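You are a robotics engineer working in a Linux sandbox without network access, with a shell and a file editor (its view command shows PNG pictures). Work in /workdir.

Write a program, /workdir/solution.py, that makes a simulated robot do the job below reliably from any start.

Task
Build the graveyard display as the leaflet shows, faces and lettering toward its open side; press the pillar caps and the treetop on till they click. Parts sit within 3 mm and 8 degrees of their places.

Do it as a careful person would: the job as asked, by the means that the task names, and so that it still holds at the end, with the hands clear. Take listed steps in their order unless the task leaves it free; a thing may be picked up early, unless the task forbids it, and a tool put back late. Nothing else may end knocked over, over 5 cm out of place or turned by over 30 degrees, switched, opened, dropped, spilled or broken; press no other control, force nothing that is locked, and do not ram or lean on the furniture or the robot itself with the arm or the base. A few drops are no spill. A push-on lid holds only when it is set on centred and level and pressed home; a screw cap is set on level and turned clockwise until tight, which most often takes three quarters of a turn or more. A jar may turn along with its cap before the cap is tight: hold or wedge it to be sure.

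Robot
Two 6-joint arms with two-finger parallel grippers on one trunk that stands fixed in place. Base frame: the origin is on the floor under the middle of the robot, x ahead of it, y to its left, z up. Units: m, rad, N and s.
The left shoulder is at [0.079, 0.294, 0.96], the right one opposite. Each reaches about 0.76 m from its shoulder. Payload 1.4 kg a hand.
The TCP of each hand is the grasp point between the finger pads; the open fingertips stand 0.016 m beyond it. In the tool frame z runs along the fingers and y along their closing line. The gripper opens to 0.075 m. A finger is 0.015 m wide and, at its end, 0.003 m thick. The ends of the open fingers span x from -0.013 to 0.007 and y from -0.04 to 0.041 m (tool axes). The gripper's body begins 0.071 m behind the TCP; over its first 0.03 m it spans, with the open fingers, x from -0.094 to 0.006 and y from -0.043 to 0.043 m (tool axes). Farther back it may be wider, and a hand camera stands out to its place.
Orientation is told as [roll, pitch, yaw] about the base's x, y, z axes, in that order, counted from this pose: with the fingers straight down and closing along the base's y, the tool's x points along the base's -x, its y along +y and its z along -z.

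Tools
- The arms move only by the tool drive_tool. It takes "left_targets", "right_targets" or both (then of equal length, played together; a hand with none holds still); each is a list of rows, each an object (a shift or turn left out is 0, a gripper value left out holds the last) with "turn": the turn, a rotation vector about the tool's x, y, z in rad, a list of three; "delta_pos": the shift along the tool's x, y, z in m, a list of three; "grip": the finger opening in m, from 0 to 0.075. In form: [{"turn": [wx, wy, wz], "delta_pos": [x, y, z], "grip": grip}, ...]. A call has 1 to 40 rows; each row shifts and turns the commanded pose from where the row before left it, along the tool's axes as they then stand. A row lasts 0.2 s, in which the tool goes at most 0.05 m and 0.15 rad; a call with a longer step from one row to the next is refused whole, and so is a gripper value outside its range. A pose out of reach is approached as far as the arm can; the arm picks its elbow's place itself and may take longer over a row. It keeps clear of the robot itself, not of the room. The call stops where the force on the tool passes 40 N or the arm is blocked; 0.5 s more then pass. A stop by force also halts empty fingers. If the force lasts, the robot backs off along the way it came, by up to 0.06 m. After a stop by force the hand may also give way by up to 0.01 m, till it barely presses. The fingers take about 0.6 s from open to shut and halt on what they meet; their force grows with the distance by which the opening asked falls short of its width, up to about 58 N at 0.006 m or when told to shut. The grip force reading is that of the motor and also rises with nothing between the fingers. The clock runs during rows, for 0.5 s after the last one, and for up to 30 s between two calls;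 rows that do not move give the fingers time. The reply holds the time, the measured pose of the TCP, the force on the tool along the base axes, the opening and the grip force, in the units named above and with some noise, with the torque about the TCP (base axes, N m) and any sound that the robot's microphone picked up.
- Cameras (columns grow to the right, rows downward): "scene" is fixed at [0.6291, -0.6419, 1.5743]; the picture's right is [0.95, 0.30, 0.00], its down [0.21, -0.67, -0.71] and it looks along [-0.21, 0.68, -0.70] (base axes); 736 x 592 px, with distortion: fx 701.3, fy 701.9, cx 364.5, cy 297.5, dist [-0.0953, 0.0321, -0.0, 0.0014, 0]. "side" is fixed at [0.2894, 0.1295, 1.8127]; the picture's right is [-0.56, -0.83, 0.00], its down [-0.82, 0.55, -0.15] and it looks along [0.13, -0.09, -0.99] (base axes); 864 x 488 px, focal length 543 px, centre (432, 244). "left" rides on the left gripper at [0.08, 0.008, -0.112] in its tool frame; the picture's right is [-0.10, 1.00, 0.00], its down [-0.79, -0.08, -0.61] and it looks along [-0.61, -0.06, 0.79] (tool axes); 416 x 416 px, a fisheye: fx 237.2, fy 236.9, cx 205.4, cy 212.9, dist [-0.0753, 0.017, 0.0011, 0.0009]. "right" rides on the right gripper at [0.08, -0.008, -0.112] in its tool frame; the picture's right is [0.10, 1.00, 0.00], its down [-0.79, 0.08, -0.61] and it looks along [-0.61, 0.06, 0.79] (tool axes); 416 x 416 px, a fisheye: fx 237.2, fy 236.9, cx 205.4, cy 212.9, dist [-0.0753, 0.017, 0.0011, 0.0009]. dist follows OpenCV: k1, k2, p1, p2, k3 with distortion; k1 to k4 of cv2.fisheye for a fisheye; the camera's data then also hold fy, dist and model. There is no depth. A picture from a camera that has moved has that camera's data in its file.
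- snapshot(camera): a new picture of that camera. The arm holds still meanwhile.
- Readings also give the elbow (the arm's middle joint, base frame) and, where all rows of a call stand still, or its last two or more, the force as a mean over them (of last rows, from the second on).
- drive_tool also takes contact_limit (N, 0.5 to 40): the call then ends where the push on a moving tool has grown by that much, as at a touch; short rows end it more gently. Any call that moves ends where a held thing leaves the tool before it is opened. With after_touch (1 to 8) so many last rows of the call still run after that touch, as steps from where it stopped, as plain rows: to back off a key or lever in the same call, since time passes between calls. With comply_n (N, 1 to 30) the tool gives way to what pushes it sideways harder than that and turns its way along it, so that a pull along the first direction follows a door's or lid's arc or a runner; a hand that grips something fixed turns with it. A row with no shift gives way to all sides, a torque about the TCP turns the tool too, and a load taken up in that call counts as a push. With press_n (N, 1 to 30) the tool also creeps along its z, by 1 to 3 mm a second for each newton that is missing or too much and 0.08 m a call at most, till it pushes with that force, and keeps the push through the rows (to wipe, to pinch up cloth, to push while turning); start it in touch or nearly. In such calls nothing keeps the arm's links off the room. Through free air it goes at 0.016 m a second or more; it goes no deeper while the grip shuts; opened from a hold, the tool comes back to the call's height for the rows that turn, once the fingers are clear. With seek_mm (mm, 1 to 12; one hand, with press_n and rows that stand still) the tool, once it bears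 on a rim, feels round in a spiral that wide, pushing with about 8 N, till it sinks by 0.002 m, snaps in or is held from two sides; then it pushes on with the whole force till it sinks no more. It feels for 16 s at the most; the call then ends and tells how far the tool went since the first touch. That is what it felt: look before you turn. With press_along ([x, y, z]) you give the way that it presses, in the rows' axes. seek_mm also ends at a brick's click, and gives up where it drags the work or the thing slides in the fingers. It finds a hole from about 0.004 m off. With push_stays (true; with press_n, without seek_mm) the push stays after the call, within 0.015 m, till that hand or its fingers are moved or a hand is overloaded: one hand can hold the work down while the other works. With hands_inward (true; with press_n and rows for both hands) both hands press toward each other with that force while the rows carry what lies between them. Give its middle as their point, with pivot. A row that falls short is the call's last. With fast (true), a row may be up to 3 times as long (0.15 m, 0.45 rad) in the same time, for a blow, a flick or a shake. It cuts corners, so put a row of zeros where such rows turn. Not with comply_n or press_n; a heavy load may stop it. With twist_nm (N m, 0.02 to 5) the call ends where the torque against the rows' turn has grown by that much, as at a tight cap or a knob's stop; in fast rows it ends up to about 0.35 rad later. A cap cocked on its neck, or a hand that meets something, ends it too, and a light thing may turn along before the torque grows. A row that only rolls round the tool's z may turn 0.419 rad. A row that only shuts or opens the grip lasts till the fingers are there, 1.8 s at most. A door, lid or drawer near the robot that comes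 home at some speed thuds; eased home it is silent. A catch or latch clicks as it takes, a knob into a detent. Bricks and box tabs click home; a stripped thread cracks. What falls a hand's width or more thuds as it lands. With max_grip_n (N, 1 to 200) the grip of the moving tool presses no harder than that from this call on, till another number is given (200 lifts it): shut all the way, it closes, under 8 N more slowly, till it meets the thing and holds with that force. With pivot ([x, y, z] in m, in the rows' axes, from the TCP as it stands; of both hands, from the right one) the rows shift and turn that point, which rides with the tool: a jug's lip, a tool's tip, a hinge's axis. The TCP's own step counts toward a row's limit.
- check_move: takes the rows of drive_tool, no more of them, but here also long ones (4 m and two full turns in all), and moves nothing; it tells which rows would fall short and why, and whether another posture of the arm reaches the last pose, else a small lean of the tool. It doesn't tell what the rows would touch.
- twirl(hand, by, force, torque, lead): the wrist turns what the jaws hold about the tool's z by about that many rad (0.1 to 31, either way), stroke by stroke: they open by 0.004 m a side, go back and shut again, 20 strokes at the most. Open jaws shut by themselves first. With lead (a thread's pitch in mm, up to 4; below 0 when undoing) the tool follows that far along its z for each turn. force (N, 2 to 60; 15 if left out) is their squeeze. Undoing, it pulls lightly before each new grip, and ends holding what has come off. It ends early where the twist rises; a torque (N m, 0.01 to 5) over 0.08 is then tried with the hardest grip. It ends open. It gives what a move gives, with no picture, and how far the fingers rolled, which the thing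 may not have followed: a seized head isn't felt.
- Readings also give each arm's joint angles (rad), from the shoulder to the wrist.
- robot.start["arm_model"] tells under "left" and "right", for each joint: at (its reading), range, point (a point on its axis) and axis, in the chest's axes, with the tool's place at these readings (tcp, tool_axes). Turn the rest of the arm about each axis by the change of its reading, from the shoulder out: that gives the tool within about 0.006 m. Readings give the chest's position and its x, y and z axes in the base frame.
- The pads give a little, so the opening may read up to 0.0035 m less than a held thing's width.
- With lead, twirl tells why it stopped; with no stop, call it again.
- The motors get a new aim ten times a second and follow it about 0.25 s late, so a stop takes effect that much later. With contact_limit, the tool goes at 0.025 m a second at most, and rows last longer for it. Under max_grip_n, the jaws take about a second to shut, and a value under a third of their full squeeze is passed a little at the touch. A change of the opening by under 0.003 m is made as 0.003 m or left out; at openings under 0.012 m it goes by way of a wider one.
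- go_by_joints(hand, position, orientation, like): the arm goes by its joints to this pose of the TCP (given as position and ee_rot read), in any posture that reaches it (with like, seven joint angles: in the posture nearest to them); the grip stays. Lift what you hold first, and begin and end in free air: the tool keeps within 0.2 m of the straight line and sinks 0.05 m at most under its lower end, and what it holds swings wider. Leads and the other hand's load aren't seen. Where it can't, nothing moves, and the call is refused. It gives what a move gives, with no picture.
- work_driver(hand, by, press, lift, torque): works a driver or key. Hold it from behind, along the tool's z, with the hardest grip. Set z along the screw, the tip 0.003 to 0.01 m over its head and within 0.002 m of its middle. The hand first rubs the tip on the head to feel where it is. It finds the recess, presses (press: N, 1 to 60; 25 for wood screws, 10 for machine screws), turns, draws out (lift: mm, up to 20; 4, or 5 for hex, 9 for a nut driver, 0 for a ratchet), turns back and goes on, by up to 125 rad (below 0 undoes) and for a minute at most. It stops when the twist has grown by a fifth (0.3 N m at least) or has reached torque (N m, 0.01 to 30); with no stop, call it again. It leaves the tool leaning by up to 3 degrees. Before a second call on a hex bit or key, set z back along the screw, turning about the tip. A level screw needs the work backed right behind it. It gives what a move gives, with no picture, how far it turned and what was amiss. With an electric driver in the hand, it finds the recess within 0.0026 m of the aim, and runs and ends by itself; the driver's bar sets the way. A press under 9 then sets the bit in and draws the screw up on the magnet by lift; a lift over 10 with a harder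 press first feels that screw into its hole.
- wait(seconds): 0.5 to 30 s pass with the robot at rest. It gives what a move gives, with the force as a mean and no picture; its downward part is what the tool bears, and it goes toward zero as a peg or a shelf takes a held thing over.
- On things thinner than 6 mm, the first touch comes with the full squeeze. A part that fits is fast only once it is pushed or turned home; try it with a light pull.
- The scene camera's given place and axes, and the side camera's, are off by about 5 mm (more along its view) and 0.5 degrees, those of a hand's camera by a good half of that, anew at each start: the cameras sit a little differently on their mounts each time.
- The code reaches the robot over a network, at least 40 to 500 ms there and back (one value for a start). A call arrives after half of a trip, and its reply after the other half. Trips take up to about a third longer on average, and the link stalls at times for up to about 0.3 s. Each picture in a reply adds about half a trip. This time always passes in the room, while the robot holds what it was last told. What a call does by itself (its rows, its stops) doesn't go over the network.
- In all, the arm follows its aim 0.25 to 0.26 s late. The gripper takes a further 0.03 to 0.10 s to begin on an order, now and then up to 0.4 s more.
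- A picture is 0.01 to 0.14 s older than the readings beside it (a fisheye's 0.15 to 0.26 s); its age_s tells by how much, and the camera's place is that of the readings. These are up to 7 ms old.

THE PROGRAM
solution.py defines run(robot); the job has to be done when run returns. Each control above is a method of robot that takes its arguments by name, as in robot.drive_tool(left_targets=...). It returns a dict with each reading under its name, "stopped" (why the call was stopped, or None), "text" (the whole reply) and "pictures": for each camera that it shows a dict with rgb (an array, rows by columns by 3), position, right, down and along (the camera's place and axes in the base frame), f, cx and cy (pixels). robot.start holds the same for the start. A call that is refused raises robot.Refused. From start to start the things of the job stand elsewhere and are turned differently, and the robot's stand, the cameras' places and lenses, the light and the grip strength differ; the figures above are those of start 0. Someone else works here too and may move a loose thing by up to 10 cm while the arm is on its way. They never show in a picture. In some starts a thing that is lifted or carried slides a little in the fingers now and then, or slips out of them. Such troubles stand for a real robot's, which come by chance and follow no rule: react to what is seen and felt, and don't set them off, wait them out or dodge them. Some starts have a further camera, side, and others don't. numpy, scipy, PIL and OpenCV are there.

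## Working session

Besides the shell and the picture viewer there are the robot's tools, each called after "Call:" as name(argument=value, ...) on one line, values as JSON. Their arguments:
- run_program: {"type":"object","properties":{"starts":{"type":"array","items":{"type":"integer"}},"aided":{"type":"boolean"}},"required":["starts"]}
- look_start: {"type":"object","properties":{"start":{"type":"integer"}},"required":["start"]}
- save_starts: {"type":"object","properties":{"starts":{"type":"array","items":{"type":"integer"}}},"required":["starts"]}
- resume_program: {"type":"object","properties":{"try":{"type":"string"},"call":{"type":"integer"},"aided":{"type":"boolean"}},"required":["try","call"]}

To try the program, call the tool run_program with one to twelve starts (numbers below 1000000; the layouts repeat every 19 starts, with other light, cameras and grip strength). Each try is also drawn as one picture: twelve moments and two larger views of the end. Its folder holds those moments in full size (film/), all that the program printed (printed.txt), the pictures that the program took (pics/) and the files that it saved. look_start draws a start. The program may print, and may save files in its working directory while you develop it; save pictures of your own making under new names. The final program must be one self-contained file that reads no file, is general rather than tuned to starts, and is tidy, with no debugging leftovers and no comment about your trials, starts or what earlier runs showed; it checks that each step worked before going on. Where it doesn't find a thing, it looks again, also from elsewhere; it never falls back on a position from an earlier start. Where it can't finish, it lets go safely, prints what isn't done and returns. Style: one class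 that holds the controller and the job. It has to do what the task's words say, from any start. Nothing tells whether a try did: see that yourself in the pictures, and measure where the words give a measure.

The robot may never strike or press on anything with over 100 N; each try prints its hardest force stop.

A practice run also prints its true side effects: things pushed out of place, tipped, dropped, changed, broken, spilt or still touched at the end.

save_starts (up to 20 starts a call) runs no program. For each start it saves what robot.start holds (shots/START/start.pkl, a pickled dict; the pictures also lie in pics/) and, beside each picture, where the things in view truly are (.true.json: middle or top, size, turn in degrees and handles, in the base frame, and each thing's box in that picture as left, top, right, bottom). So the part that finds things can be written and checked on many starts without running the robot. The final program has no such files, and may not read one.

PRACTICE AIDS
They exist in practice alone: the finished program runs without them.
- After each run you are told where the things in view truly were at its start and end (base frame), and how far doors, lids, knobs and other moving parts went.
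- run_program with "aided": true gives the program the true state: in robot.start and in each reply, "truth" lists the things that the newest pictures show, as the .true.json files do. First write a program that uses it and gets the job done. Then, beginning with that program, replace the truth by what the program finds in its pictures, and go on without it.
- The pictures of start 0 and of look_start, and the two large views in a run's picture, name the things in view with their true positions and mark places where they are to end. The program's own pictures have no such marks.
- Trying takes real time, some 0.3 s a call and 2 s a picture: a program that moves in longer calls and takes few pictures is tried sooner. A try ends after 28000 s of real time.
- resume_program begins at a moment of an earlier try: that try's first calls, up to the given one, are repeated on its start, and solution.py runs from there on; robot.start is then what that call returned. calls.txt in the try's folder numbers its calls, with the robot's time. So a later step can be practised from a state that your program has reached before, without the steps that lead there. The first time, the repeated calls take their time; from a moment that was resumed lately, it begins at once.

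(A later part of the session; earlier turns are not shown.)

```bash
cd /workdir; ls; wc -l src/*
```

```text
pics
runs
shots
solution.py
src
start0
tmp
tools
     6 src/_head.txt
   105 src/a_geometry.py
   121 src/b_shapes.py
   232 src/b_things.py
   283 src/c_vision.py
   173 src/c_vision2.py
   115 src/d_arms.py
   174 src/d_grasps.py
   406 src/e_core.py
   322 src/f_find.py
   311 src/g_plan.py
   384 src/h_handle.py
   249 src/i_job.py
     4 src/z_run.py
  2885 total
```

```bash
cd /workdir; cat src/_head.txt src/a_geometry.py src/b_things.py
```

```text
"""Builds the graveyard display with a two-armed robot.

The hand cameras find the parts by comparing their pictures with drawn models. One filter estimates the parts' poses together
with the arms' flaws. Each step is planned from what is known then, and checked by sight or by its click before the next.
"""

from collections import Counter
from itertools import islice, product
from types import SimpleNamespace as Record

import cv2
import numpy as np
from scipy.linalg import block_diag
from scipy.ndimage import maximum_filter
from scipy.sparse.csgraph import shortest_path
from scipy.spatial import ConvexHull
from scipy.spatial.transform import Rotation

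cv2.setNumThreads(1)
MM = 0.001
DEG = np.pi / 180
UNITS = np.array([MM, MM, MM, DEG, DEG, DEG])
UP = np.array([0.0, 0.0, 1.0])


# ---------------------------------------------------------------- rigid motions

def turn(vector):
    return cv2.Rodrigues(np.asarray(vector, float))[0]


def turn_vector(matrix):
    return Rotation.from_matrix(matrix).as_rotvec()


def rot_x(a):
    c, s = np.cos(a), np.sin(a)
    return np.array([[1, 0, 0], [0, c, -s], [0, s, c]])


def rot_y(a):
    c, s = np.cos(a), np.sin(a)
    return np.array([[c, 0, s], [0, 1, 0], [-s, 0, c]])


def rot_z(a):
    c, s = np.cos(a), np.sin(a)
    return np.array([[c, -s, 0], [s, c, 0], [0, 0, 1]])


def pose(position=(0, 0, 0), rotation=None):
    out = np.eye(4)
    out[:3, 3] = position
    if rotation is not None:
        out[:3, :3] = rotation
    return out


def inverse(a):
    return pose(-a[:3, :3].T @ a[:3, 3], a[:3, :3].T)


def apply(a, points):
    return np.asarray(points) @ a[:3, :3].T + a[:3, 3]


def nudged(a, step):
    """The pose shifted by step[:3] and turned about its own origin by step[3:], in outer axes."""
    return pose(a[:3, 3] + step[:3], turn(step[3:]) @ a[:3, :3])


def difference(a, b):
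    """The step that nudges b into a."""
    return np.r_[a[:3, 3] - b[:3, 3], turn_vector(a[:3, :3] @ b[:3, :3].T)]


def shifted(a, shift):
    return pose(a[:3, 3] + shift, a[:3, :3])


def turned_about(a, point, vector):
    rotation = turn(vector)
    return pose(point + rotation @ (a[:3, 3] - point), rotation @ a[:3, :3])


def least_turn(start, end):
    """The rotation vector that takes one direction to another."""
    axis = np.cross(start, end)
    return np.arctan2(norm(axis), np.dot(start, end)) * (axis / norm(axis) if norm(axis) > 1e-9 else np.array([1.0, 0, 0]))


def skew(v):
    return np.array([[0, -v[2], v[1]], [v[2], 0, -v[0]], [-v[1], v[0], 0]])


def norm(v):
    return float(np.linalg.norm(v))


def wrap(angle, period=2 * np.pi):
    return (angle + period / 2) % period - period / 2


def yaw_of(a):
    return np.arctan2(a[1, 0] - a[0, 1], a[0, 0] + a[1, 1])


def lean_of(a):
    return np.arccos(np.clip(a[2, 2], -1, 1))


PEGS = np.array([(-38, -2), (-36, -42), (6, -46), (42, -6)])


def plinth_shape():
    pockets = [block(i * 68, j * 68, 18.8, 18.8, 4, 18) for i in (-1, 1) for j in (-1, 1)]
    pockets += [block(4, 38, 31, 10.8, 4, 18), block(42, 38, 13, 8.8, 4, 18), block(4, 4, 25.2, 33.2, 4, 18),
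                lathe([(8.5, 4), (8.5, 18)], -36, 36)]
    return model([solid(block(0, 0, 168, 168, 0, 16), "grass", [solid(pocket, "bare") for pocket in pockets]),
                  solid(block(0, -74, 84.3, 13.3, 15, 16.3), "label"), solid(block(0, -74, 77, 5.5, 15, 16.35), "text")]
                 + [solid(lathe([(2.7, 15), (2.7, 25.2), (2, 27)], x, y, 12), "peg") for x, y in PEGS])


def pillar_shape():
    grooves = [solid(block(s * 10.1, 0, 10, 5.2, 11.8, 70), "groove") for s in (-1, 1)]
    grooves += [solid(block(0, s * 10.1, 5.2, 10, 11.8, 70), "groove") for s in (-1, 1)]
    return model([solid(block(0, 0, 18, 18, 0, 10.6), "stone"),
                  solid(block(0, 0, 17.7, 17.7, 9.6, 57.2), "stone", grooves),
                  solid(lathe([(4.3, 56), (4.3, 61.3), (1.9, 64.3)], sides=10), "stone")])


def cap_shape():
    return model([solid(lathe([(11.5, 0), (11.7, 5), (11.3, 7.4), (3, 8.8)], sides=16), "stone",
                        [solid(lathe([(4.2, -3), (4.2, 7)], sides=10), "groove")]),
                  solid(egg((0, 0, 16), (6.65, 6.65, 6.5)), "stone")])


def headstone_shape():
    outline = [(15 * np.cos(a), 39.7 + 14.9 * np.sin(a)) for a in np.linspace(0, np.pi, 9)] + [(15, 0), (-15, 0)]
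    return model([solid([(x, y, z) for x, z in outline for y in (-5, 5)], "stone"),
                  solid(block(0, -5, 21, 0.2, 37.3, 44.4), "writing")])


def cross_shape():
    return model([solid(block(0, 0, 12, 8, 0, 57.5), "stone"), solid(block(0, 0, 28, 8, 37, 46), "stone")])


def trunk_shape():
    return model([solid(lathe([(7.6, 0), (7.6, 13.6), (6, 61.4)], sides=14), "bark"),
                  solid(lathe([(2.8, 60), (2.8, 68.3), (0.8, 71)], sides=10), "bark")])


def treetop_shape():
    boughs = [[(-3.7, 1.2, 13.5), (-9.6, 7.8, 28.4), (-9.8, 10.3, 33.9), (-16.3, 12, 47.2)],
              [(5.9, 4.1, 16.9), (11.4, 6.1, 26.4), (15.5, 6.4, 35.1), (20.3, 10.3, 42.7)],
              [(0.6, -3.9, 15.7), (1.4, -9.7, 23.1), (-1.4, -12.9, 33.5), (0.5, -19.4, 41.5)]]
    twigs = [[(-10.5, 5.4, 25.8), (-17.3, 2.4, 28.9), (-21.9, 1, 35.7)], [(-10, 9, 32.6), (-4.8, 10.2, 38.4), (0.7, 12, 47.8)],
             [(14.8, 5, 31.9), (11.5, 0, 39.9), (11.4, -3.3, 47.8)], [(-1.5, -11.9, 35), (-3.7, -8.6, 39), (-7.1, -5, 48.4)],
             [(0.1, -9.5, 24.7), (8.7, -15.7, 28.7), (12.5, -19, 35.3)]]
    solids = [solid(lathe([(8.2, 0), (8.5, 3.5), (8.4, 12.3), (3.6, 20.6)], sides=14), "bark",
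                    [solid(lathe([(3.8, -3), (3.8, 10)], sides=10), "soil")])]
    for lines, radii in ((boughs, (3.2, 2.7, 1.95, 0.95)), (twigs, (1.6, 1.2, 0.55))):
        solids += [solid(limb(line[i], line[i + 1], radii[i], radii[i + 1], 6), "bark")
                   for line in lines for i in range(len(line) - 1)]
    return model(solids)


def mound_shape():
    moss = np.array(lathe([(1, 20.5), (1, 24), (0.71, 26.5)], sides=12)) * (12, 16.1, 1)
    return model([solid(block(0, 0, 23.8, 32, 0, 21.5), "soil"), solid(moss, "moss")])


def pumpkin_shape(paint, radii, height, top):
    profile = zip(radii, np.array([0, 0.13, 0.36, 0.6, 0.85, 1]) * height)
    return model([solid(lathe(profile, sides=14), paint),
                  solid(lathe([(2.6, height - 2), (1.6, top)], sides=6), "stalk")])


def ghost_shape():
    sheet = solid(lathe([(11.8, 0), (9.7, 27), (8.8, 33), (6.5, 37), (3.5, 39)], sides=16), "white")
    eyes = [solid(egg((s * 3.85, -8.3, 28.9), (1.7, 1.2, 2.2), 6), "ink") for s in (-1, 1)]
    return model([sheet, solid(egg((0, -9.5, 21.9), (1.8, 1.2, 2.5), 6), "ink")] + eyes)


def doll_shape():
    solids = [solid(lathe([(11, 0), (11.5, 3), (10.4, 11), (7.3, 20.5)], sides=14), "dress"),
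              solid(egg((0, -0.2, 32.1), (10.5, 10.5, 10.5)), "white"),
              solid(egg((0, 0, 0), (13.3, 12.8, 9.1)) @ rot_x(-0.75).T + (0, 4.5, 35.9), "hair"),
              solid(lathe([(10.5, 21), (9.5, 24)], sides=10), "white"),
              solid(egg((0, -10.6, 32.9), (1.5, 1, 1.3), 6), "hair")]
    for s in (-1, 1):
        solids += [solid(limb((s * 9.6, -1.4, 17.7), (s * 10.5, -7.4, 9.4), 2.3, 2.3, 6), "white"),
                   solid(limb((s * 5.8, -6, 4.2), (s * 7.9, -16, 3.9), 3.1, 3.1, 6), "white"),
                   solid(egg((s * 8, -17, 4.6), (3.1, 2.6, 4.6), 6), "ink"),
                   solid(egg((s * 3.9, -9, 35.3), (1.3, 1, 1.3), 6), "ink")]
    return model(solids)


def fence_shape():
    solids = [solid(block(s * 59.7, 0, 5.6, 3.6, 0, 44), "iron") for s in (-1, 1)]
    solids += [solid(block(0, 0, 123, 4, low, high), "iron") for low, high in ((4, 8), (30, 33.3))]
    for x in np.arange(-5, 6) * 9.83:
        solids += [solid(block(x, 0, 1.9, 1.9, 4, 39.2), "iron"),
                   solid(block(x, 0, 3.9, 1.9, 39, 39.2) + [(x, 0, 44)], "iron")]
    return model(solids)


def rack_shape():
    slots = [solid(block(0, k * 38.2, 128, 5.6, 4, 30), "bare") for k in (-1, 0, 1)]
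    return model([solid(block(0, 0, 142.6, 107.4, 0, 14.6), "wood", slots)])


def stand_shape():
    slots = [block(-51.9, 0, 31.4, 11, 4, 30), block(7.5, 0, 14, 9, 4, 30), lathe([(8.7, 4), (8.7, 30)], 61.8, 0, 14)]
    return model([solid(block(0, 0, 156, 40, 0, 13), "wood", [solid(slot, "bare") for slot in slots])])


def leaflet_shape(x=0.0, y=0.0):
    """A leaning card on its easel, from the middle of its foot."""
    card = [(x + i * 210, y + j + 99 * k, 280 * k) for i in (-1, 1) for j in (0, 3) for k in (0, 1)]
    return model([solid(card, "paper"), solid(block(x, y + 68, 420, 130, 0, 3) + card[1::2], "other")])


def bench_shape():
    """The table, the wall and the other kit, from the middle of the fence rack."""
    return model([solid(block(500, -2, 1250, 500, -30, 0), "table"), solid(block(500, 455, 2400, 400, -100, 900), "other"),
                  solid(block(533.5, -102.5, 47, 195, 0, 14), "wood"), solid(block(533, -125, 22, 130, 14, 32), "other"),
                  solid(lathe([(4, 14), (4, 95)], 533, -18, 6), "wood"), solid(egg((533, -18, 106), (19, 19, 23), 8), "other"),
                  solid(block(840, -95, 520, 270, 0, 35), "other"), solid(block(840, -40, 400, 110, 0, 90), "other")]
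                 + leaflet_shape(740, 110).solids)


def hand_shape(side, gap):
    """The two fingers and their slides, in the tool's frame."""
    def section(z, outer, far, inner):
        return [(x, y, z) for x in (6.3, far) for y in (inner, outer)]

    def slab(x0, x1, y0, y1, z0, z1):
        return [(x, y, z) for x in (x0, x1) for y in (y0, y1) for z in (z0, z1)]

    def finger(points, s):
        return solid([(x, side * s * (gap / MM / 2 + y), z) for x, y, z in points], "hand")

    solids = []
    knuckle = section(-4.3, 5.3, -20.9, 0.6)
    for s, upper in ((1, section(-51.3, 24, -59.5, 3.2) + section(-70.7, 24.5, -75.5, 4.2)),
                     (-1, section(-55.1, 25.8, -62.6, 3.4) + section(-62.7, 25.3, -68.9, 3.8))):
        solids += [finger(section(15.5, 2.75, -4.8, 0.4) + section(9.3, 4.5, -10.9, 0.5) + knuckle, s),
                   finger(knuckle + upper, s)]
    return model(solids + [finger(slab(7, -12, -34.6, 5, -64.5, -70.7), 1), finger(slab(7, -12, -34.6, -6, -70.7, -78), 1),
                           finger(slab(-80, 0, 4, 24.5, -70.7, -66.7), 1)])


PALM = model([solid(block(-40, 0, 96, 92, -99, -73), "hand"), solid(lathe([(33, -95), (33, -170)], -44, 0, 12), "hand")])


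BEAM = model([solid(block(60, 0, 270, 900, 815, 900), "hand"), solid(lathe([(45, 900), (45, 1900)], 10, 0, 8), "hand")])
BENCH = bench_shape()
FURNITURE = model(bench_shape().solids[1:])
OPEN_TABLE = model([solid(block(700, 0, 1000, 2000, 710, 740), "table")])
TABLE = 0.74
ROUND = 24
X, Y, Z = np.eye(3)


def make_kind(name, shape, turns, pinches=(), rests=(), rights=0, bulk=None, rough=0.2, vivid=1.0, face=(), tips=()):
    """turns: in how many yaws it looks the same. pinches: middle, yaw of the closing line (None for any) and width.

    rests: what points up when it lies on the table. rights: from what lean, in degrees, it falls upright.
    rough: by how many mm the model is off. vivid: how well its paints stand out from the table.
    face: marks that tell its front, as dark spots, plain spots beside them, their normal and their contrast.
    tips: pinches at its very top, for the pads' lower edges when the arm is stretched out level."""
    rests = [np.array(up) / norm(up) for up in (Z, *rests)]
    return Record(name=name, shape=shape, turns=turns, pinches=pinches, rights=rights, bulk=bulk or shape, grasps=None,
                  rough=rough * MM, vivid=vivid, face=face, tips=tips, rests=rests, usual=rests[name == "treetop"],
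                  points=skin(bulk or shape, 0.006),
                  dots=dotted(shape, 240 if shape.radius < 0.06 else 900))


def upright_pinches(heights, yaw, width):
    return [((0, 0, z), yaw, width) for z in heights]


KINDS = {kind.name: kind for kind in [
    make_kind("plinth", plinth_shape(), 1, [((*(a + b) / 2, 24), np.arctan2(*(b - a)[::-1]) / DEG, norm(b - a) + 5.4)
                                            for a, b in zip(PEGS, PEGS[1:])], rough=0.08),
    make_kind("rack", rack_shape(), 2), make_kind("stand", stand_shape(), 1), make_kind("leaflet", leaflet_shape(), 1),
    make_kind("yellow pumpkin", pumpkin_shape("yellow", (7.5, 9.8, 11.3, 11.2, 9.2, 5), 18.3, 23.6), ROUND,
              upright_pinches([8], None, 23), [X, (1, 0, -1)], 20, rough=0.4),
    make_kind("orange pumpkin", pumpkin_shape("orange", (8, 12.3, 14.7, 14.6, 12, 5), 23.5, 28.8), ROUND,
              upright_pinches([11], None, 30), [X, (1, 0, -1)], 20, rough=0.4),
    make_kind("mound", mound_shape(), 2, upright_pinches([10, 19.5], 0, 24) + upright_pinches([10, 19.5], 90, 32),
              [X, Y, -Z], 20, rough=0.3),
    make_kind("cross", cross_shape(), 2, upright_pinches([26, 41, 51], 90, 8) + upright_pinches([26, 53], 0, 12)
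              + [((0, y, 41.5), 0, 28) for y in (0, -3, 3)], [Y], tips=[((0, 0, 53.5), 0, 12), ((0, 0, 53.5), 90, 8)]),
    make_kind("headstone", headstone_shape(), 1, upright_pinches([28, 42], 90, 10) + upright_pinches([22], 0, 30)
              + [((0, y, 34), 0, 30) for y in (0, -3, 3)],
              [X, -X, Y, -Y], face=[([(x, -5, z) for x in np.arange(-9, 10, 1.5) for z in (38.5, 41, 43.5)],
                                     [(x, -5, z) for x in np.arange(-8, 9, 2) for z in (21, 24, 47.5)], -Y, 0.16)]),
    make_kind("doll", doll_shape(), 1, upright_pinches([15.5], None, 22), [X, -X, -Y, (0, 1, 0.2)],
              bulk=model([solid(lathe([(11.5, 0), (11.5, 20), (10, 38), (5, 45)], sides=16), "dress"),
                          solid(block(0, -10, 21, 16, 0, 7), "white")]), rough=0.5, vivid=0.5),
    make_kind("ghost", ghost_shape(), 1, upright_pinches([12, 20], None, 22), [X, -X, Y, -Y], rough=0.4,
              face=[([(x, y, z)], [(0.9 * x, 0.9 * y, z + 4.5), (x, y, z - 4.5), (x - 3.8, y + 1, z), (x + 3.8, y + 1, z)],
                     np.array([x, y, 2]) / norm([x, y, 2]), 0.6)
                    for x, y, z in ((-3.85, -8.9, 28.9), (3.85, -8.9, 28.9), (0, -10.3, 21.9))]),
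    make_kind("trunk", trunk_shape(), ROUND, upright_pinches([26, 40, 54], None, 14), [X],
              tips=[((0, 0, 57.5), None, 12.3), ((0, 0, 64.5), None, 5.6)]),
    make_kind("pillar", pillar_shape(), 4, upright_pinches([24, 37, 49], 0, 18), [X],
              tips=[((0, 0, 53.5), 0, 18), ((0, 0, 53.5), 45, 25)]),
    make_kind("fence", fence_shape(), 2, [((x, 0, 39), 90, 4) for x in (0, -30, 30)], [Y],
              bulk=model([solid(block(0, 0, 125, 4, 0, 44), "iron")]), rough=0.12),
    make_kind("cap", cap_shape(), ROUND, upright_pinches([7], None, 23.4), [X, (0.9, 0, -0.42)], 30),
    make_kind("treetop", treetop_shape(), 1, upright_pinches([6], None, 17),
              [(-0.06, -0.99, 0.1), (0.89, 0.44, 0.1), (-0.8, 0.6, 0.1)], rough=0.4)]}


def make_seat(name, kind, x, y, z, depth, yaw=0, on=(), base="plinth"):
    """A place for a part on a base: how deep the part goes in, and the seats whose parts carry it."""
    return Record(name=name, kind=KINDS[kind], place=pose(np.array([x, y, z]) * MM, rot_z(yaw * DEG)),
                  depth=depth * MM, on=on, base=base, clicks=kind in ("cap", "treetop"))


CORNERS = {"back left": (-68, 68), "back right": (68, 68), "front left": (-68, -68), "front right": (68, -68)}
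SEATS = [make_seat(kind, kind, x, y, z, 12 if z == 4 else 11) for kind, x, y, z in (
    ("yellow pumpkin", -36, -42, 16), ("orange pumpkin", 42, -6, 16), ("mound", 4, 4, 4), ("cross", 42, 38, 4),
    ("headstone", 4, 38, 4), ("doll", 6, -46, 16), ("ghost", -38, -2, 16), ("trunk", -36, 36, 4))]
SEATS += [make_seat(corner + " pillar", "pillar", x, y, 4, 12) for corner, (x, y) in CORNERS.items()]
SEATS += [make_seat("back fence", "fence", 0, 68, 16, 45.5, 0, ("back left pillar", "back right pillar")),
          make_seat("left fence", "fence", -68, 0, 16, 45.5, 90, ("front left pillar", "back left pillar")),
          make_seat("right fence", "fence", 68, 0, 16, 45.5, 90, ("front right pillar", "back right pillar"))]
SEATS += [make_seat(corner + " cap", "cap", x, y, 61.5, 7.2, 0, (corner + " pillar",)) for corner, (x, y) in CORNERS.items()]
SEATS += [make_seat("treetop", "treetop", -36, 36, 65.4, 9.6, 0, ("trunk",))]

SLOTS = [make_seat(f"slot {k + 2}", "fence", 0, k * 38.2, 4, 10.6, base="rack") for k in (-1, 0, 1)]
SLOTS += [make_seat(kind + " slot", kind, x, 0, 4, 9, base="stand") for kind, x in (("headstone", -51.9), ("cross", 7.5), ("trunk", 61.8))]

SEAT_DOUBT = np.array([1, 1, 1.5, 2.5, 2.5, 4])
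RACK_PLAY = np.array([1.5, 0.5, 0, 2, 0, 0.2])
STAND_ON_BENCH = pose((0.3885, 0.003, 0))
LANDMARKS = dotted(model([solid(block(215, -85, 680, 330, -1, 0), "table"), BENCH.solids[2]] + KINDS["rack"].shape.solids
                         + moved(KINDS["stand"].shape.solids, STAND_ON_BENCH)), 2400)
LEAFLET_FOOT = dotted(model([solid([(i * 210, j + 35 * k, 99 * k) for i in (-1, 1) for j in (0, 1) for k in (0, 1)], "paper")]), 1500)
```

```bash
cd /workdir; cat src/e_core.py
```

```text
# ---------------------------------------------------------------- the controller and the job

class Builder:
    """Builds the graveyard display. One filter estimates the arms' flaws and the places of all things."""

    def __init__(self, robot):
        self.robot = robot
        self.covariance = np.zeros((0, 0))
        self.frames = []
        self.seated = {}
        self.reserved = []
        self.mirages = []
        self.clicks = self.drags = 0
        self.busy = None
        self.surveyed = self.doubtful = False
        self.audited = set()
        self.chance = np.random.default_rng(0)
        self.arms = [self.add_arm("left", 1), self.add_arm("right", -1)]
        self.things = [self.add_thing(KINDS[name]) for name in ("rack", "stand", "leaflet", "plinth")]
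        self.rack, self.stand, self.leaflet, self.plinth = self.things
        self.parts = [self.add_thing(seat.kind) for seat in SEATS]
        self.things += self.parts
        self.read(robot.start)

    # ------------------------------------------------------------ estimation

    def add_state(self, covariance):
        first = len(self.covariance)
        self.covariance = block_diag(self.covariance, covariance)
        return slice(first, len(self.covariance))

    def add_frame(self, parent, place, spreads):
        frame = Record(slot=self.add_state(np.diag(np.square(spreads))), parent=parent, place=place)
        self.frames.append(frame)
        return frame

    def add_arm(self, name, side):
        start = self.robot.start
        angles = np.array(start[name + "_joint angles"])[JOINT_READINGS]
        arm = Record(slot=self.add_state(np.diag(FLAW_SPREADS ** 2)), name=name, side=side, flaws=FLAW_MEANS.copy(),
                     angles=angles, way=np.zeros(6), bias=np.zeros(3), held=None, pinch=None, parked=False,
                     lags=LAG_MEANS.copy(), doubt=np.diag(np.r_[np.zeros(6), LAG_SPREADS] ** 2), surprise=0,
                     lens=make_lens(start["pictures"][name]), table=None)
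        self.rebase(arm, angles, 3)
        arm.root = self.add_frame(None, nudged(arm_root(side), np.array([0, 0, 0, 0, -0.011, 0])),
                                  [1 * MM, 1 * MM, 3 * MM, 0.007, 0.007, 0.001])
        arm.camera = self.add_frame(arm, CAMERA_MOUNTS[side], [3.5 * MM, 3.5 * MM, 4.5 * MM, 0.005, 0.005, 0.005])
        return arm

    def add_thing(self, kind):
        thing = self.add_frame(None, np.eye(4), np.zeros(6))
        thing.kind, thing.shape, thing.lost, thing.faced, thing.fast = kind, kind.shape, True, False, False
        thing.failures, thing.setbacks, thing.searches, thing.signs = 0, 0, 0, np.zeros(len(FACE_SPINS))
        return thing

    def locate(self, frame):
        """The pose of a frame (of an arm: its tool) in the room, and how it depends on the filter's state."""
        if frame is None:
            return np.eye(4), np.zeros((6, len(self.covariance)))
        if hasattr(frame, "angles"):
            table = flaw_table(frame.side, frame.angles, frame.way)
            joints = arm_frames(frame.side, frame.angles + table @ frame.flaws)
            parent, local, own = frame.root, joints[6], arm_jacobian(frame.side, joints) @ table
        else:
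            parent, local, own = frame.parent, frame.place, np.eye(6)
        base, jacobian = self.locate(parent)
        place = base @ local
        jacobian = lever(place[:3, 3] - base[:3, 3]) @ jacobian
        jacobian[:, frame.slot] = both(base[:3, :3]) @ own
        return place, jacobian

    def where(self, frame):
        return self.locate(frame)[0]

    def relate(self, origin, frame):
        """Like locate, but as seen from another frame."""
        base, base_jacobian = self.locate(origin)
        place, jacobian = self.locate(frame)
        return (inverse(base) @ place,
                both(base[:3, :3].T) @ (jacobian - lever(place[:3, 3] - base[:3, 3]) @ base_jacobian))

    def attach(self, thing, parent):
        thing.place, jacobian = self.relate(parent, thing)
        thing.parent = parent
        self.covariance[thing.slot] = jacobian @ self.covariance
        self.covariance[:, thing.slot] = self.covariance @ jacobian.T

    def loosen(self, thing, spreads, about=None):
        """Allow that a thing has moved by so much (mm and degrees), turning about a point in its parent's frame."""
        back = lever(np.zeros(3) if about is None else thing.place[:3, 3] - about)
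        spreads = np.multiply(spreads, UNITS) * (RACK_PLAY if thing.parent is self.rack else 1)
        self.covariance[thing.slot, thing.slot] += back @ np.diag(spreads ** 2) @ back.T

    def reset(self, thing, parent, place, spreads, about=None):
        thing.parent, thing.place, thing.lost = parent, place, False
        self.covariance[thing.slot] = self.covariance[:, thing.slot] = 0
        self.loosen(thing, spreads, about)

    def fuse(self, sightings):
        """Take in sightings: each gives evidence on the pose of a frame as seen from its origin."""
        information = block_diag(*[s.information for s in sightings])
        total = np.zeros(len(self.covariance))
        for _ in range(3):
            relations = [self.relate(s.origin, s.frame) for s in sightings]
            jacobian = np.vstack([r[1] for r in relations])
            pull = np.concatenate([s.pull + s.information @ difference(s.place, r[0])
                                   for s, r in zip(sightings, relations)])
            shared = self.covariance @ jacobian.T
            gain = shared @ np.linalg.inv(np.eye(len(pull)) + information @ jacobian @ shared)
            step = gain @ (pull + information @ jacobian @ total) - total
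            total += step
            for arm in self.arms:
                arm.flaws += step[arm.slot]
            for frame in self.frames:
                frame.place = nudged(frame.place, step[frame.slot])
            if np.abs(step).max() < 0.003:
                break
        self.covariance -= gain @ information @ shared.T
        self.covariance = (self.covariance + self.covariance.T) / 2

    # ------------------------------------------------------------ readings and motion

    def read(self, reply):
        self.clicks += "snap" in reply.get("text", "")
        for arm in self.arms:
            name = arm.name + "_"
            angles = np.array(reply[name + "joint angles"])[JOINT_READINGS]
            arm.position = np.array(reply[name + "position"]) - arm_root(arm.side)[:3, 3]
            frames = arm_frames(arm.side, angles)
            slope = arm_jacobian(arm.side, frames)[:3]
            angles = angles + slope.T @ np.linalg.solve(slope @ slope.T + 0.01 * np.eye(3),
                                                        arm.position - arm.bias - frames[6, :3, 3])
            change = angles - arm.angles
            if np.abs(change).max() > 0.003 or norm(slope @ change) > 0.4 * MM:
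                arm.way = np.clip(arm.way + change / JOINT_PLAY * (np.abs(change) > 0.001), -1, 1)
                arm.angles = angles
                self.wander(arm, np.exp(-norm(change) / 0.6))
            arm.gap = reply[name + "finger_gap"]
            arm.squeeze = reply[name + "grip_force"]
            arm.force = np.array(reply.get(name + "mean force") or reply[name + "ft_force"])

    def wander(self, arm, kept):
        own = slice(arm.slot.start, arm.slot.start + 6)
        arm.flaws[:6] *= kept
        self.covariance[own] *= kept
        self.covariance[:, own] *= kept
        self.covariance[own, own] += np.diag((1 - kept * kept) * FLAW_SPREADS[:6] ** 2)

    def readings_for(self, arm, tool):
        """The joint readings at which the tool truly has this pose, coming from where it is."""
        q = solve_arm(arm.side, inverse(arm.root.place) @ tool)[0]
        way = np.clip(arm.way + (q - self.posture(arm)) / 0.002, -1, 1)
        return q - flaw_table(arm.side, q - arm.flaws[6:12], way) @ arm.flaws

    @staticmethod
    def rebase(arm, command, doubt):
        """Take it that the robot holds this command, give or take so many times its usual noise."""
        arm.command, arm.aim = command, arm_frames(arm.side, command)[6]
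        back = lever(-arm.aim[:3, 3])
        arm.doubt[:6] = arm.doubt[:, :6] = 0
        arm.doubt[:6, :6] = doubt ** 2 * back @ AIM_NOISE @ back.T

    def send(self, arm, commands, grip=None, **options):
        """Drive through commanded joint angles, one row each, setting the fingers halfway. Rows count to four decimals only."""
        rows, aim = [], arm.aim
        for q in commands:
            step = inverse(aim) @ arm_frames(arm.side, q)[6]
            shift, spin = step[:3, 3].round(4), turn_vector(step[:3, :3]).round(4)
            rows.append({"delta_pos": shift.tolist(), "turn": spin.tolist()})
            aim = aim @ pose(shift, turn(spin))
        if grip is not None:
            rows[len(rows) // 2]["grip"] = float(grip)
        reply = self.robot.drive_tool(**{arm.name + "_targets": rows}, **options)
        arm.command, arm.aim = commands[-1], aim
        self.read(reply)
        self.note("reply", reply)
        reply["cut short"] = bool(reply["stopped"]) or "out of reach" in reply["text"]
        if reply["cut short"]:
            self.rebase(arm, arm.angles + arm.way * JOINT_LAG * (not reply["stopped"]), 12)
        if arm.held and "left the tool" in reply["text"]:
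            self.drop(arm)
        return reply

    def drop(self, arm):
        thing, arm.held = arm.held, None
        self.attach(thing, None)
        self.lose(thing)
        raise RuntimeError(f"the {thing.kind.name} has slipped out of the fingers")

    def follow(self, arm, path, rest=0, free=True, **options):
        """Move along joint readings, one row each, leading each joint by its friction."""
        commands, way, reached = [], np.zeros(6), [arm.angles]
        for i, q in enumerate(path):
            ahead = path[min(i + 2, len(path) - 1)] - reached[-1]
            way = np.where(np.abs(ahead) > 0.0015, np.sign(ahead), way)
            reached.append(np.where(way * (q - reached[-1]) > 0, q, reached[-1]))
            commands.append(q + lag_table(arm.side, q, way) @ arm.lags)
        commands = self.paced(arm, commands) + commands[-1:] * rest
        for first in range(0, len(commands), 40):
            if self.send(arm, commands[first:first + 40], **options)["cut short"]:
                return
        if free and len(path) + rest > 3:
            self.learn_lags(arm, way, way * (reached[-1] - reached[-8:][0]) > 0.004)

    def learn_lags(self, arm, way, sliding):
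        """From where a free move ends, correct the joints' lags and the pose that the robot is taken to aim at."""
        frames = arm_frames(arm.side, arm.angles)
        slope, table = arm_jacobian(arm.side, frames), lag_table(arm.side, arm.angles, way)
        effect = np.hstack([-lever(frames[6, :3, 3]), slope @ table])
        error = difference(arm.aim, frames[6]) - slope @ table @ arm.lags
        noise = slope @ np.diag((np.where(sliding, 0.15, 0.7) * JOINT_LAG + 0.001) ** 2) @ slope.T + AIM_NOISE
        surprise = error @ np.linalg.solve(effect @ arm.doubt @ effect.T + noise, error)
        if min(surprise, arm.surprise) > 40:
            self.rebase(arm, arm.command, 12)
        spread = effect @ arm.doubt @ effect.T + noise
        gain = arm.doubt @ effect.T @ np.linalg.inv(spread) * min(1.0, 12 / (error @ np.linalg.solve(spread, error)))
        step = gain @ error
        self.note("lag", error, surprise, arm)
        arm.aim, arm.lags = pose(step[:3], turn(step[3:6])) @ arm.aim, arm.lags + step[6:]
        arm.command, arm.surprise = solve_arm(arm.side, arm.aim)[0], surprise
        arm.doubt -= gain @ effect @ arm.doubt
        arm.doubt[:6, :6] += 0.002 * AIM_NOISE

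    @staticmethod
    def paced(arm, commands):
        """The commands, with others put in where a step is too long for a row."""
        out = [arm.command]
        for q in commands:
            start = out[-1]
            for count in range(1, 99):
                between = np.linspace(start, q, count + 1)
                poses = [arm_frames(arm.side, b)[6] for b in between]
                steps = np.array([difference(a, b) for a, b in zip(poses, poses[1:])])
                if np.linalg.norm(steps[:, :3], axis=1).max() < 0.045 and np.linalg.norm(steps[:, 3:], axis=1).max() < 0.14:
                    break
            out += list(between[1:])
        return out[1:]

    def glide(self, arm, tool, rows=4, rest=0, **options):
        """Move the tool to a pose in a straight line, easing in."""
        start = self.where(arm)
        step = difference(tool, start)
        shares = np.sin(np.linspace(0, np.pi / 2, rows + 1)[1:])
        self.follow(arm, [self.readings_for(arm, nudged(start, k * step)) for k in shares], rest, **options)

    def land(self, arm, tool, point, lift, rest=1):
        """Come down on a pose from a little off it, turning about a point on the way.

        Every joint then moves enough, to the very end, for its friction to act alike each time."""
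        goal = solve_arm(arm.side, inverse(arm.root.place) @ tool)[0]
        axes = joint_axes(arm.side, arm.root.place @ arm_frames(arm.side, goal))[3:]
        ways = np.array([[shifted(turned_about(tool, point, share * 1.8 * DEG * np.dot(signs, axes)), share * lift)
                          for signs in product((-1, 1), repeat=3)] for share in (1, 1 / 3)])
        postures, strain = self.strain(arm, ways)
        late = 3 * (postures[1] - goal)
        moving = np.minimum(np.minimum(np.abs(late), (postures[0] - goal) * np.sign(late)) / JOINT_LAG, 3)
        if self.where(arm)[2, 3] < tool[2, 3] + 3 * MM:
            self.glide(arm, shifted(self.where(arm), 0.7 * lift), 2, free=False)
        self.glide(arm, ways[0, np.argmax(moving.min(1) + moving[:, 1:4].min(1) - 0.3 * np.minimum(strain[0], 50))], 3, free=False)
        self.glide(arm, tool, 8, rest, free=False)

    def press(self, arm, angles, force, point):
        """Command what makes the joints' springs push with this force at a point of the tool."""
        frames = arm.root.place @ arm_frames(arm.side, self.posture(arm))
        torques = (lever(point - frames[6, :3, 3]) @ arm_jacobian(arm.side, frames))[:3].T @ force
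        goal = angles + torques / JOINT_STIFFNESS
        return self.send(arm, self.paced(arm, np.linspace(arm.command, goal, 4)[1:]) + [goal] * 2)

    def set_grip(self, arm, gap, **options):
        return self.send(arm, [arm.command], grip=gap, **options)

    # ------------------------------------------------------------ seeing

    def snapshot(self, arm):
        picture = self.robot.snapshot(camera=arm.name)["pictures"][arm.name]
        tool = inverse(arm_root(arm.side)) @ given_pose(picture) @ inverse(CAMERA_MOUNTS[arm.side])
        arm.angles, arm.bias = solve_arm(arm.side, tool)[0], arm.position - tool[:3, 3]
        view = self.blank_view(arm, self.where(arm.camera), arm.gap + 1.2 * MM * bool(arm.held))
        view.image = picture["rgb"].astype(np.float32)
        if arm.table is None:
            arm.table = table_tone(view.image, view.usable)
        view.table, view.traits = arm.table, traits_of(view.image, arm.table)
        view.bare = likeness(view.traits, 0).astype(np.float32)
        return view

    @staticmethod
    def blank_view(arm, camera, gap):
        lens, tool = arm.lens, inverse(arm.camera.place)
        palm = draw(lens, [Record(shape=PALM, place=tool)], (0, 0, lens.width, lens.height), False)[1][0]
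        return Record(arm=arm, lens=lens, pose=camera, hand=Record(shape=hand_shape(arm.side, gap), place=tool, prior=None),
                      usable=lens.usable & (cv2.dilate((palm > 0).astype(np.uint8), np.ones((15, 15))) == 0))

    def scene(self, view, without=()):
        """The hand and all known bodies, in the camera's frame."""
        bodies = [(thing.shape, self.where(thing)) for thing in self.things if not thing.lost and thing not in without]
        bodies += [(BEAM, np.eye(4))] + ([(OPEN_TABLE, np.eye(4))] if self.rack.lost else [(BENCH, self.where(self.rack))])
        return [view.hand] + [Record(shape=shape, place=inverse(view.pose) @ place) for shape, place in bodies]

    def study_hand(self, view):
        """Find how the camera sits on the hand from the fingers in its picture."""
        arm, place = view.arm, view.hand.place
        hand = Record(shape=view.hand.shape, place=place, prior=(place, np.diag(np.array([0.004] * 3 + [0.005] * 3) ** -2)),
                      roughness=lambda _: np.diag(np.array([0.5 * MM] * 3 + [0.003] * 3) ** 2))
        match(view, [hand], (40, 150, 390, 370), [5, 5, 4, 3, 2, 2, 1, 1, 0, 0, 0])
        self.fuse([sighting(arm.camera, arm, **vars(hand.evidence))])
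        view.hand.place = inverse(arm.camera.place)

    def fit(self, view, thing):
        """Fit one thing's model to a view, starting from what the filter expects."""
        arm, lens = view.arm, view.lens
        expected, jacobian = self.relate(arm.camera, thing)
        spread = jacobian @ self.covariance @ jacobian.T + np.diag(np.array([0.3 * MM] * 3 + [0.003] * 3) ** 2)
        values, vectors = np.linalg.eigh(spread)
        steps, place = (vectors * np.sqrt(values)).T, expected
        doubt = max(np.abs(to_pixels(lens, apply(nudged(place, step), thing.shape.frame))
                           - to_pixels(lens, apply(place, thing.shape.frame))).mean() for step in steps)
        if doubt > 3.5:
            steps = steps @ (both(view.pose[:3, :3]) @ lever(place[:3, :3] @ thing.shape.middle)).T
            place = inverse(view.pose) @ climb([view], thing.kind.dots, (view.pose @ place)[None], steps, self.chance, 90)[0]
            doubt = 2 + 0.05 * doubt
        box = pixel_box(lens, apply(place, thing.shape.frame), 8 + 4 * doubt)
        if box is None:
            return None
        own, scenery = list(thing.shape.solids), []
        for other in self.things:
            if other.parent is thing and not other.lost:
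                own += moved(other.shape.solids, other.place)
            elif other is not thing and not other.lost:
                seen = inverse(view.pose) @ self.where(other)
                if pixel_box(lens, apply(seen, other.shape.frame), 0, box):
                    scenery += moved(other.shape.solids, seen)
        body = Record(shape=model(own), place=place, prior=(expected, np.linalg.inv(2 * spread)),
                      roughness=lambda place: model_spread(thing, place))
        bodies = [body, view.hand] + ([Record(shape=model(scenery), place=np.eye(4), prior=None)] if scenery else [])
        copy = match(view, bodies, box, [level for level in (6, 4, 4, 3, 2, 2, 1.5) if level < 2.5 * doubt] + [1, 0.5, 0, 0])
        mine = (copy.spread.get(1, 0) > 0.3) & view.usable[box[1]:box[3], box[0]:box[2]]
        if mine.sum() < 30:
            return None
        found = sighting(arm.camera, thing, **vars(body.evidence))
        gain, covered, _ = support([view], thing.kind.dots, (view.pose @ body.place)[None])[:, 0]
        step = difference(body.place, expected)
        found.copy, found.backing = copy, 1.0 if thing is arm.held else gain / (covered + 1)
        found.misfit = float(np.mean(np.log1p(copy.misfit[mine] / 6)))
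        found.surprise = float(np.sqrt(step @ np.linalg.solve(spread, step)))
        return found

    def track(self, view, thing, slack, about=None):
        """Update a thing's pose from a view, allowing for a move by the slack if need be. Tells whether it is there."""
        view.pose = self.where(view.arm.camera)
        expect(view, self.scene(view, [thing] if thing in self.parts and thing.parent is None else self.parts + [thing]))
        found = self.fit(view, thing)
        amiss = found and (found.misfit > 0.8 or found.surprise > 4.5 or found.backing < -0.1)
        if amiss or found and thing in self.parts and found.backing < 0.25 * thing.kind.vivid:
            first, known = found, self.covariance.copy()
            self.loosen(thing, slack, about)
            found = self.fit(view, thing)
            if not amiss and not (found and found.backing > first.backing + 0.15):
                found, self.covariance = first, known
        self.note("track", view, thing, found)
        if found and found.misfit < 0.9 and found.backing > -0.1:
            self.fuse([found])
            view.pose = self.where(view.arm.camera)
            return True
        return False

    def in_sight(self, view, thing):
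        """How many pixels of a thing the view should show, as last expected."""
        return 0 if thing.lost else support([view], thing.kind.dots, self.where(thing)[None])[1, 0]

    def in_plain_sight(self, view, thing):
        """Whether the view should show a fair part of a thing, not hidden by other parts."""
        expect(view, self.scene(view, [thing]))
        shown = self.in_sight(view, thing)
        expect(view, self.scene(view, self.parts))
        return shown > max(150, 0.6 * self.in_sight(view, thing))

    def screened(self, view, thing):
        """Whether other things hide most of what the hand leaves to be seen of a thing."""
        expect(view, [view.hand])
        unhindered = self.in_sight(view, thing)
        expect(view, self.scene(view, [thing]))
        return self.in_sight(view, thing) < 0.4 * unhindered

    def notice_gaps(self, view):
        """Count loose parts as lost, and the display as in doubt, if the view shows the bare ground in their places."""
        expect(view, self.scene(view, self.parts))
        for thing in self.parts:
            if not thing.lost and not thing.fast and thing.parent not in self.arms:
                gain, covered, _ = support([view], thing.kind.dots, self.where(thing)[None])[:, 0]
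                if gain < -0.62 * covered - 15 and self.in_plain_sight(view, thing):
                    self.note("gap", thing, gain, covered)
                    if thing in self.seated.values():
                        self.doubtful = True
                    else:
                        self.lose(thing)

    def lose(self, thing):
        thing.lost, thing.faced, thing.fast, thing.searches, thing.signs = True, False, False, 0, np.zeros(len(FACE_SPINS))
        self.unseat(thing)

    def unseat(self, thing):
        self.seated = {name: other for name, other in self.seated.items() if other is not thing}

    def note(self, *what):
        pass
```

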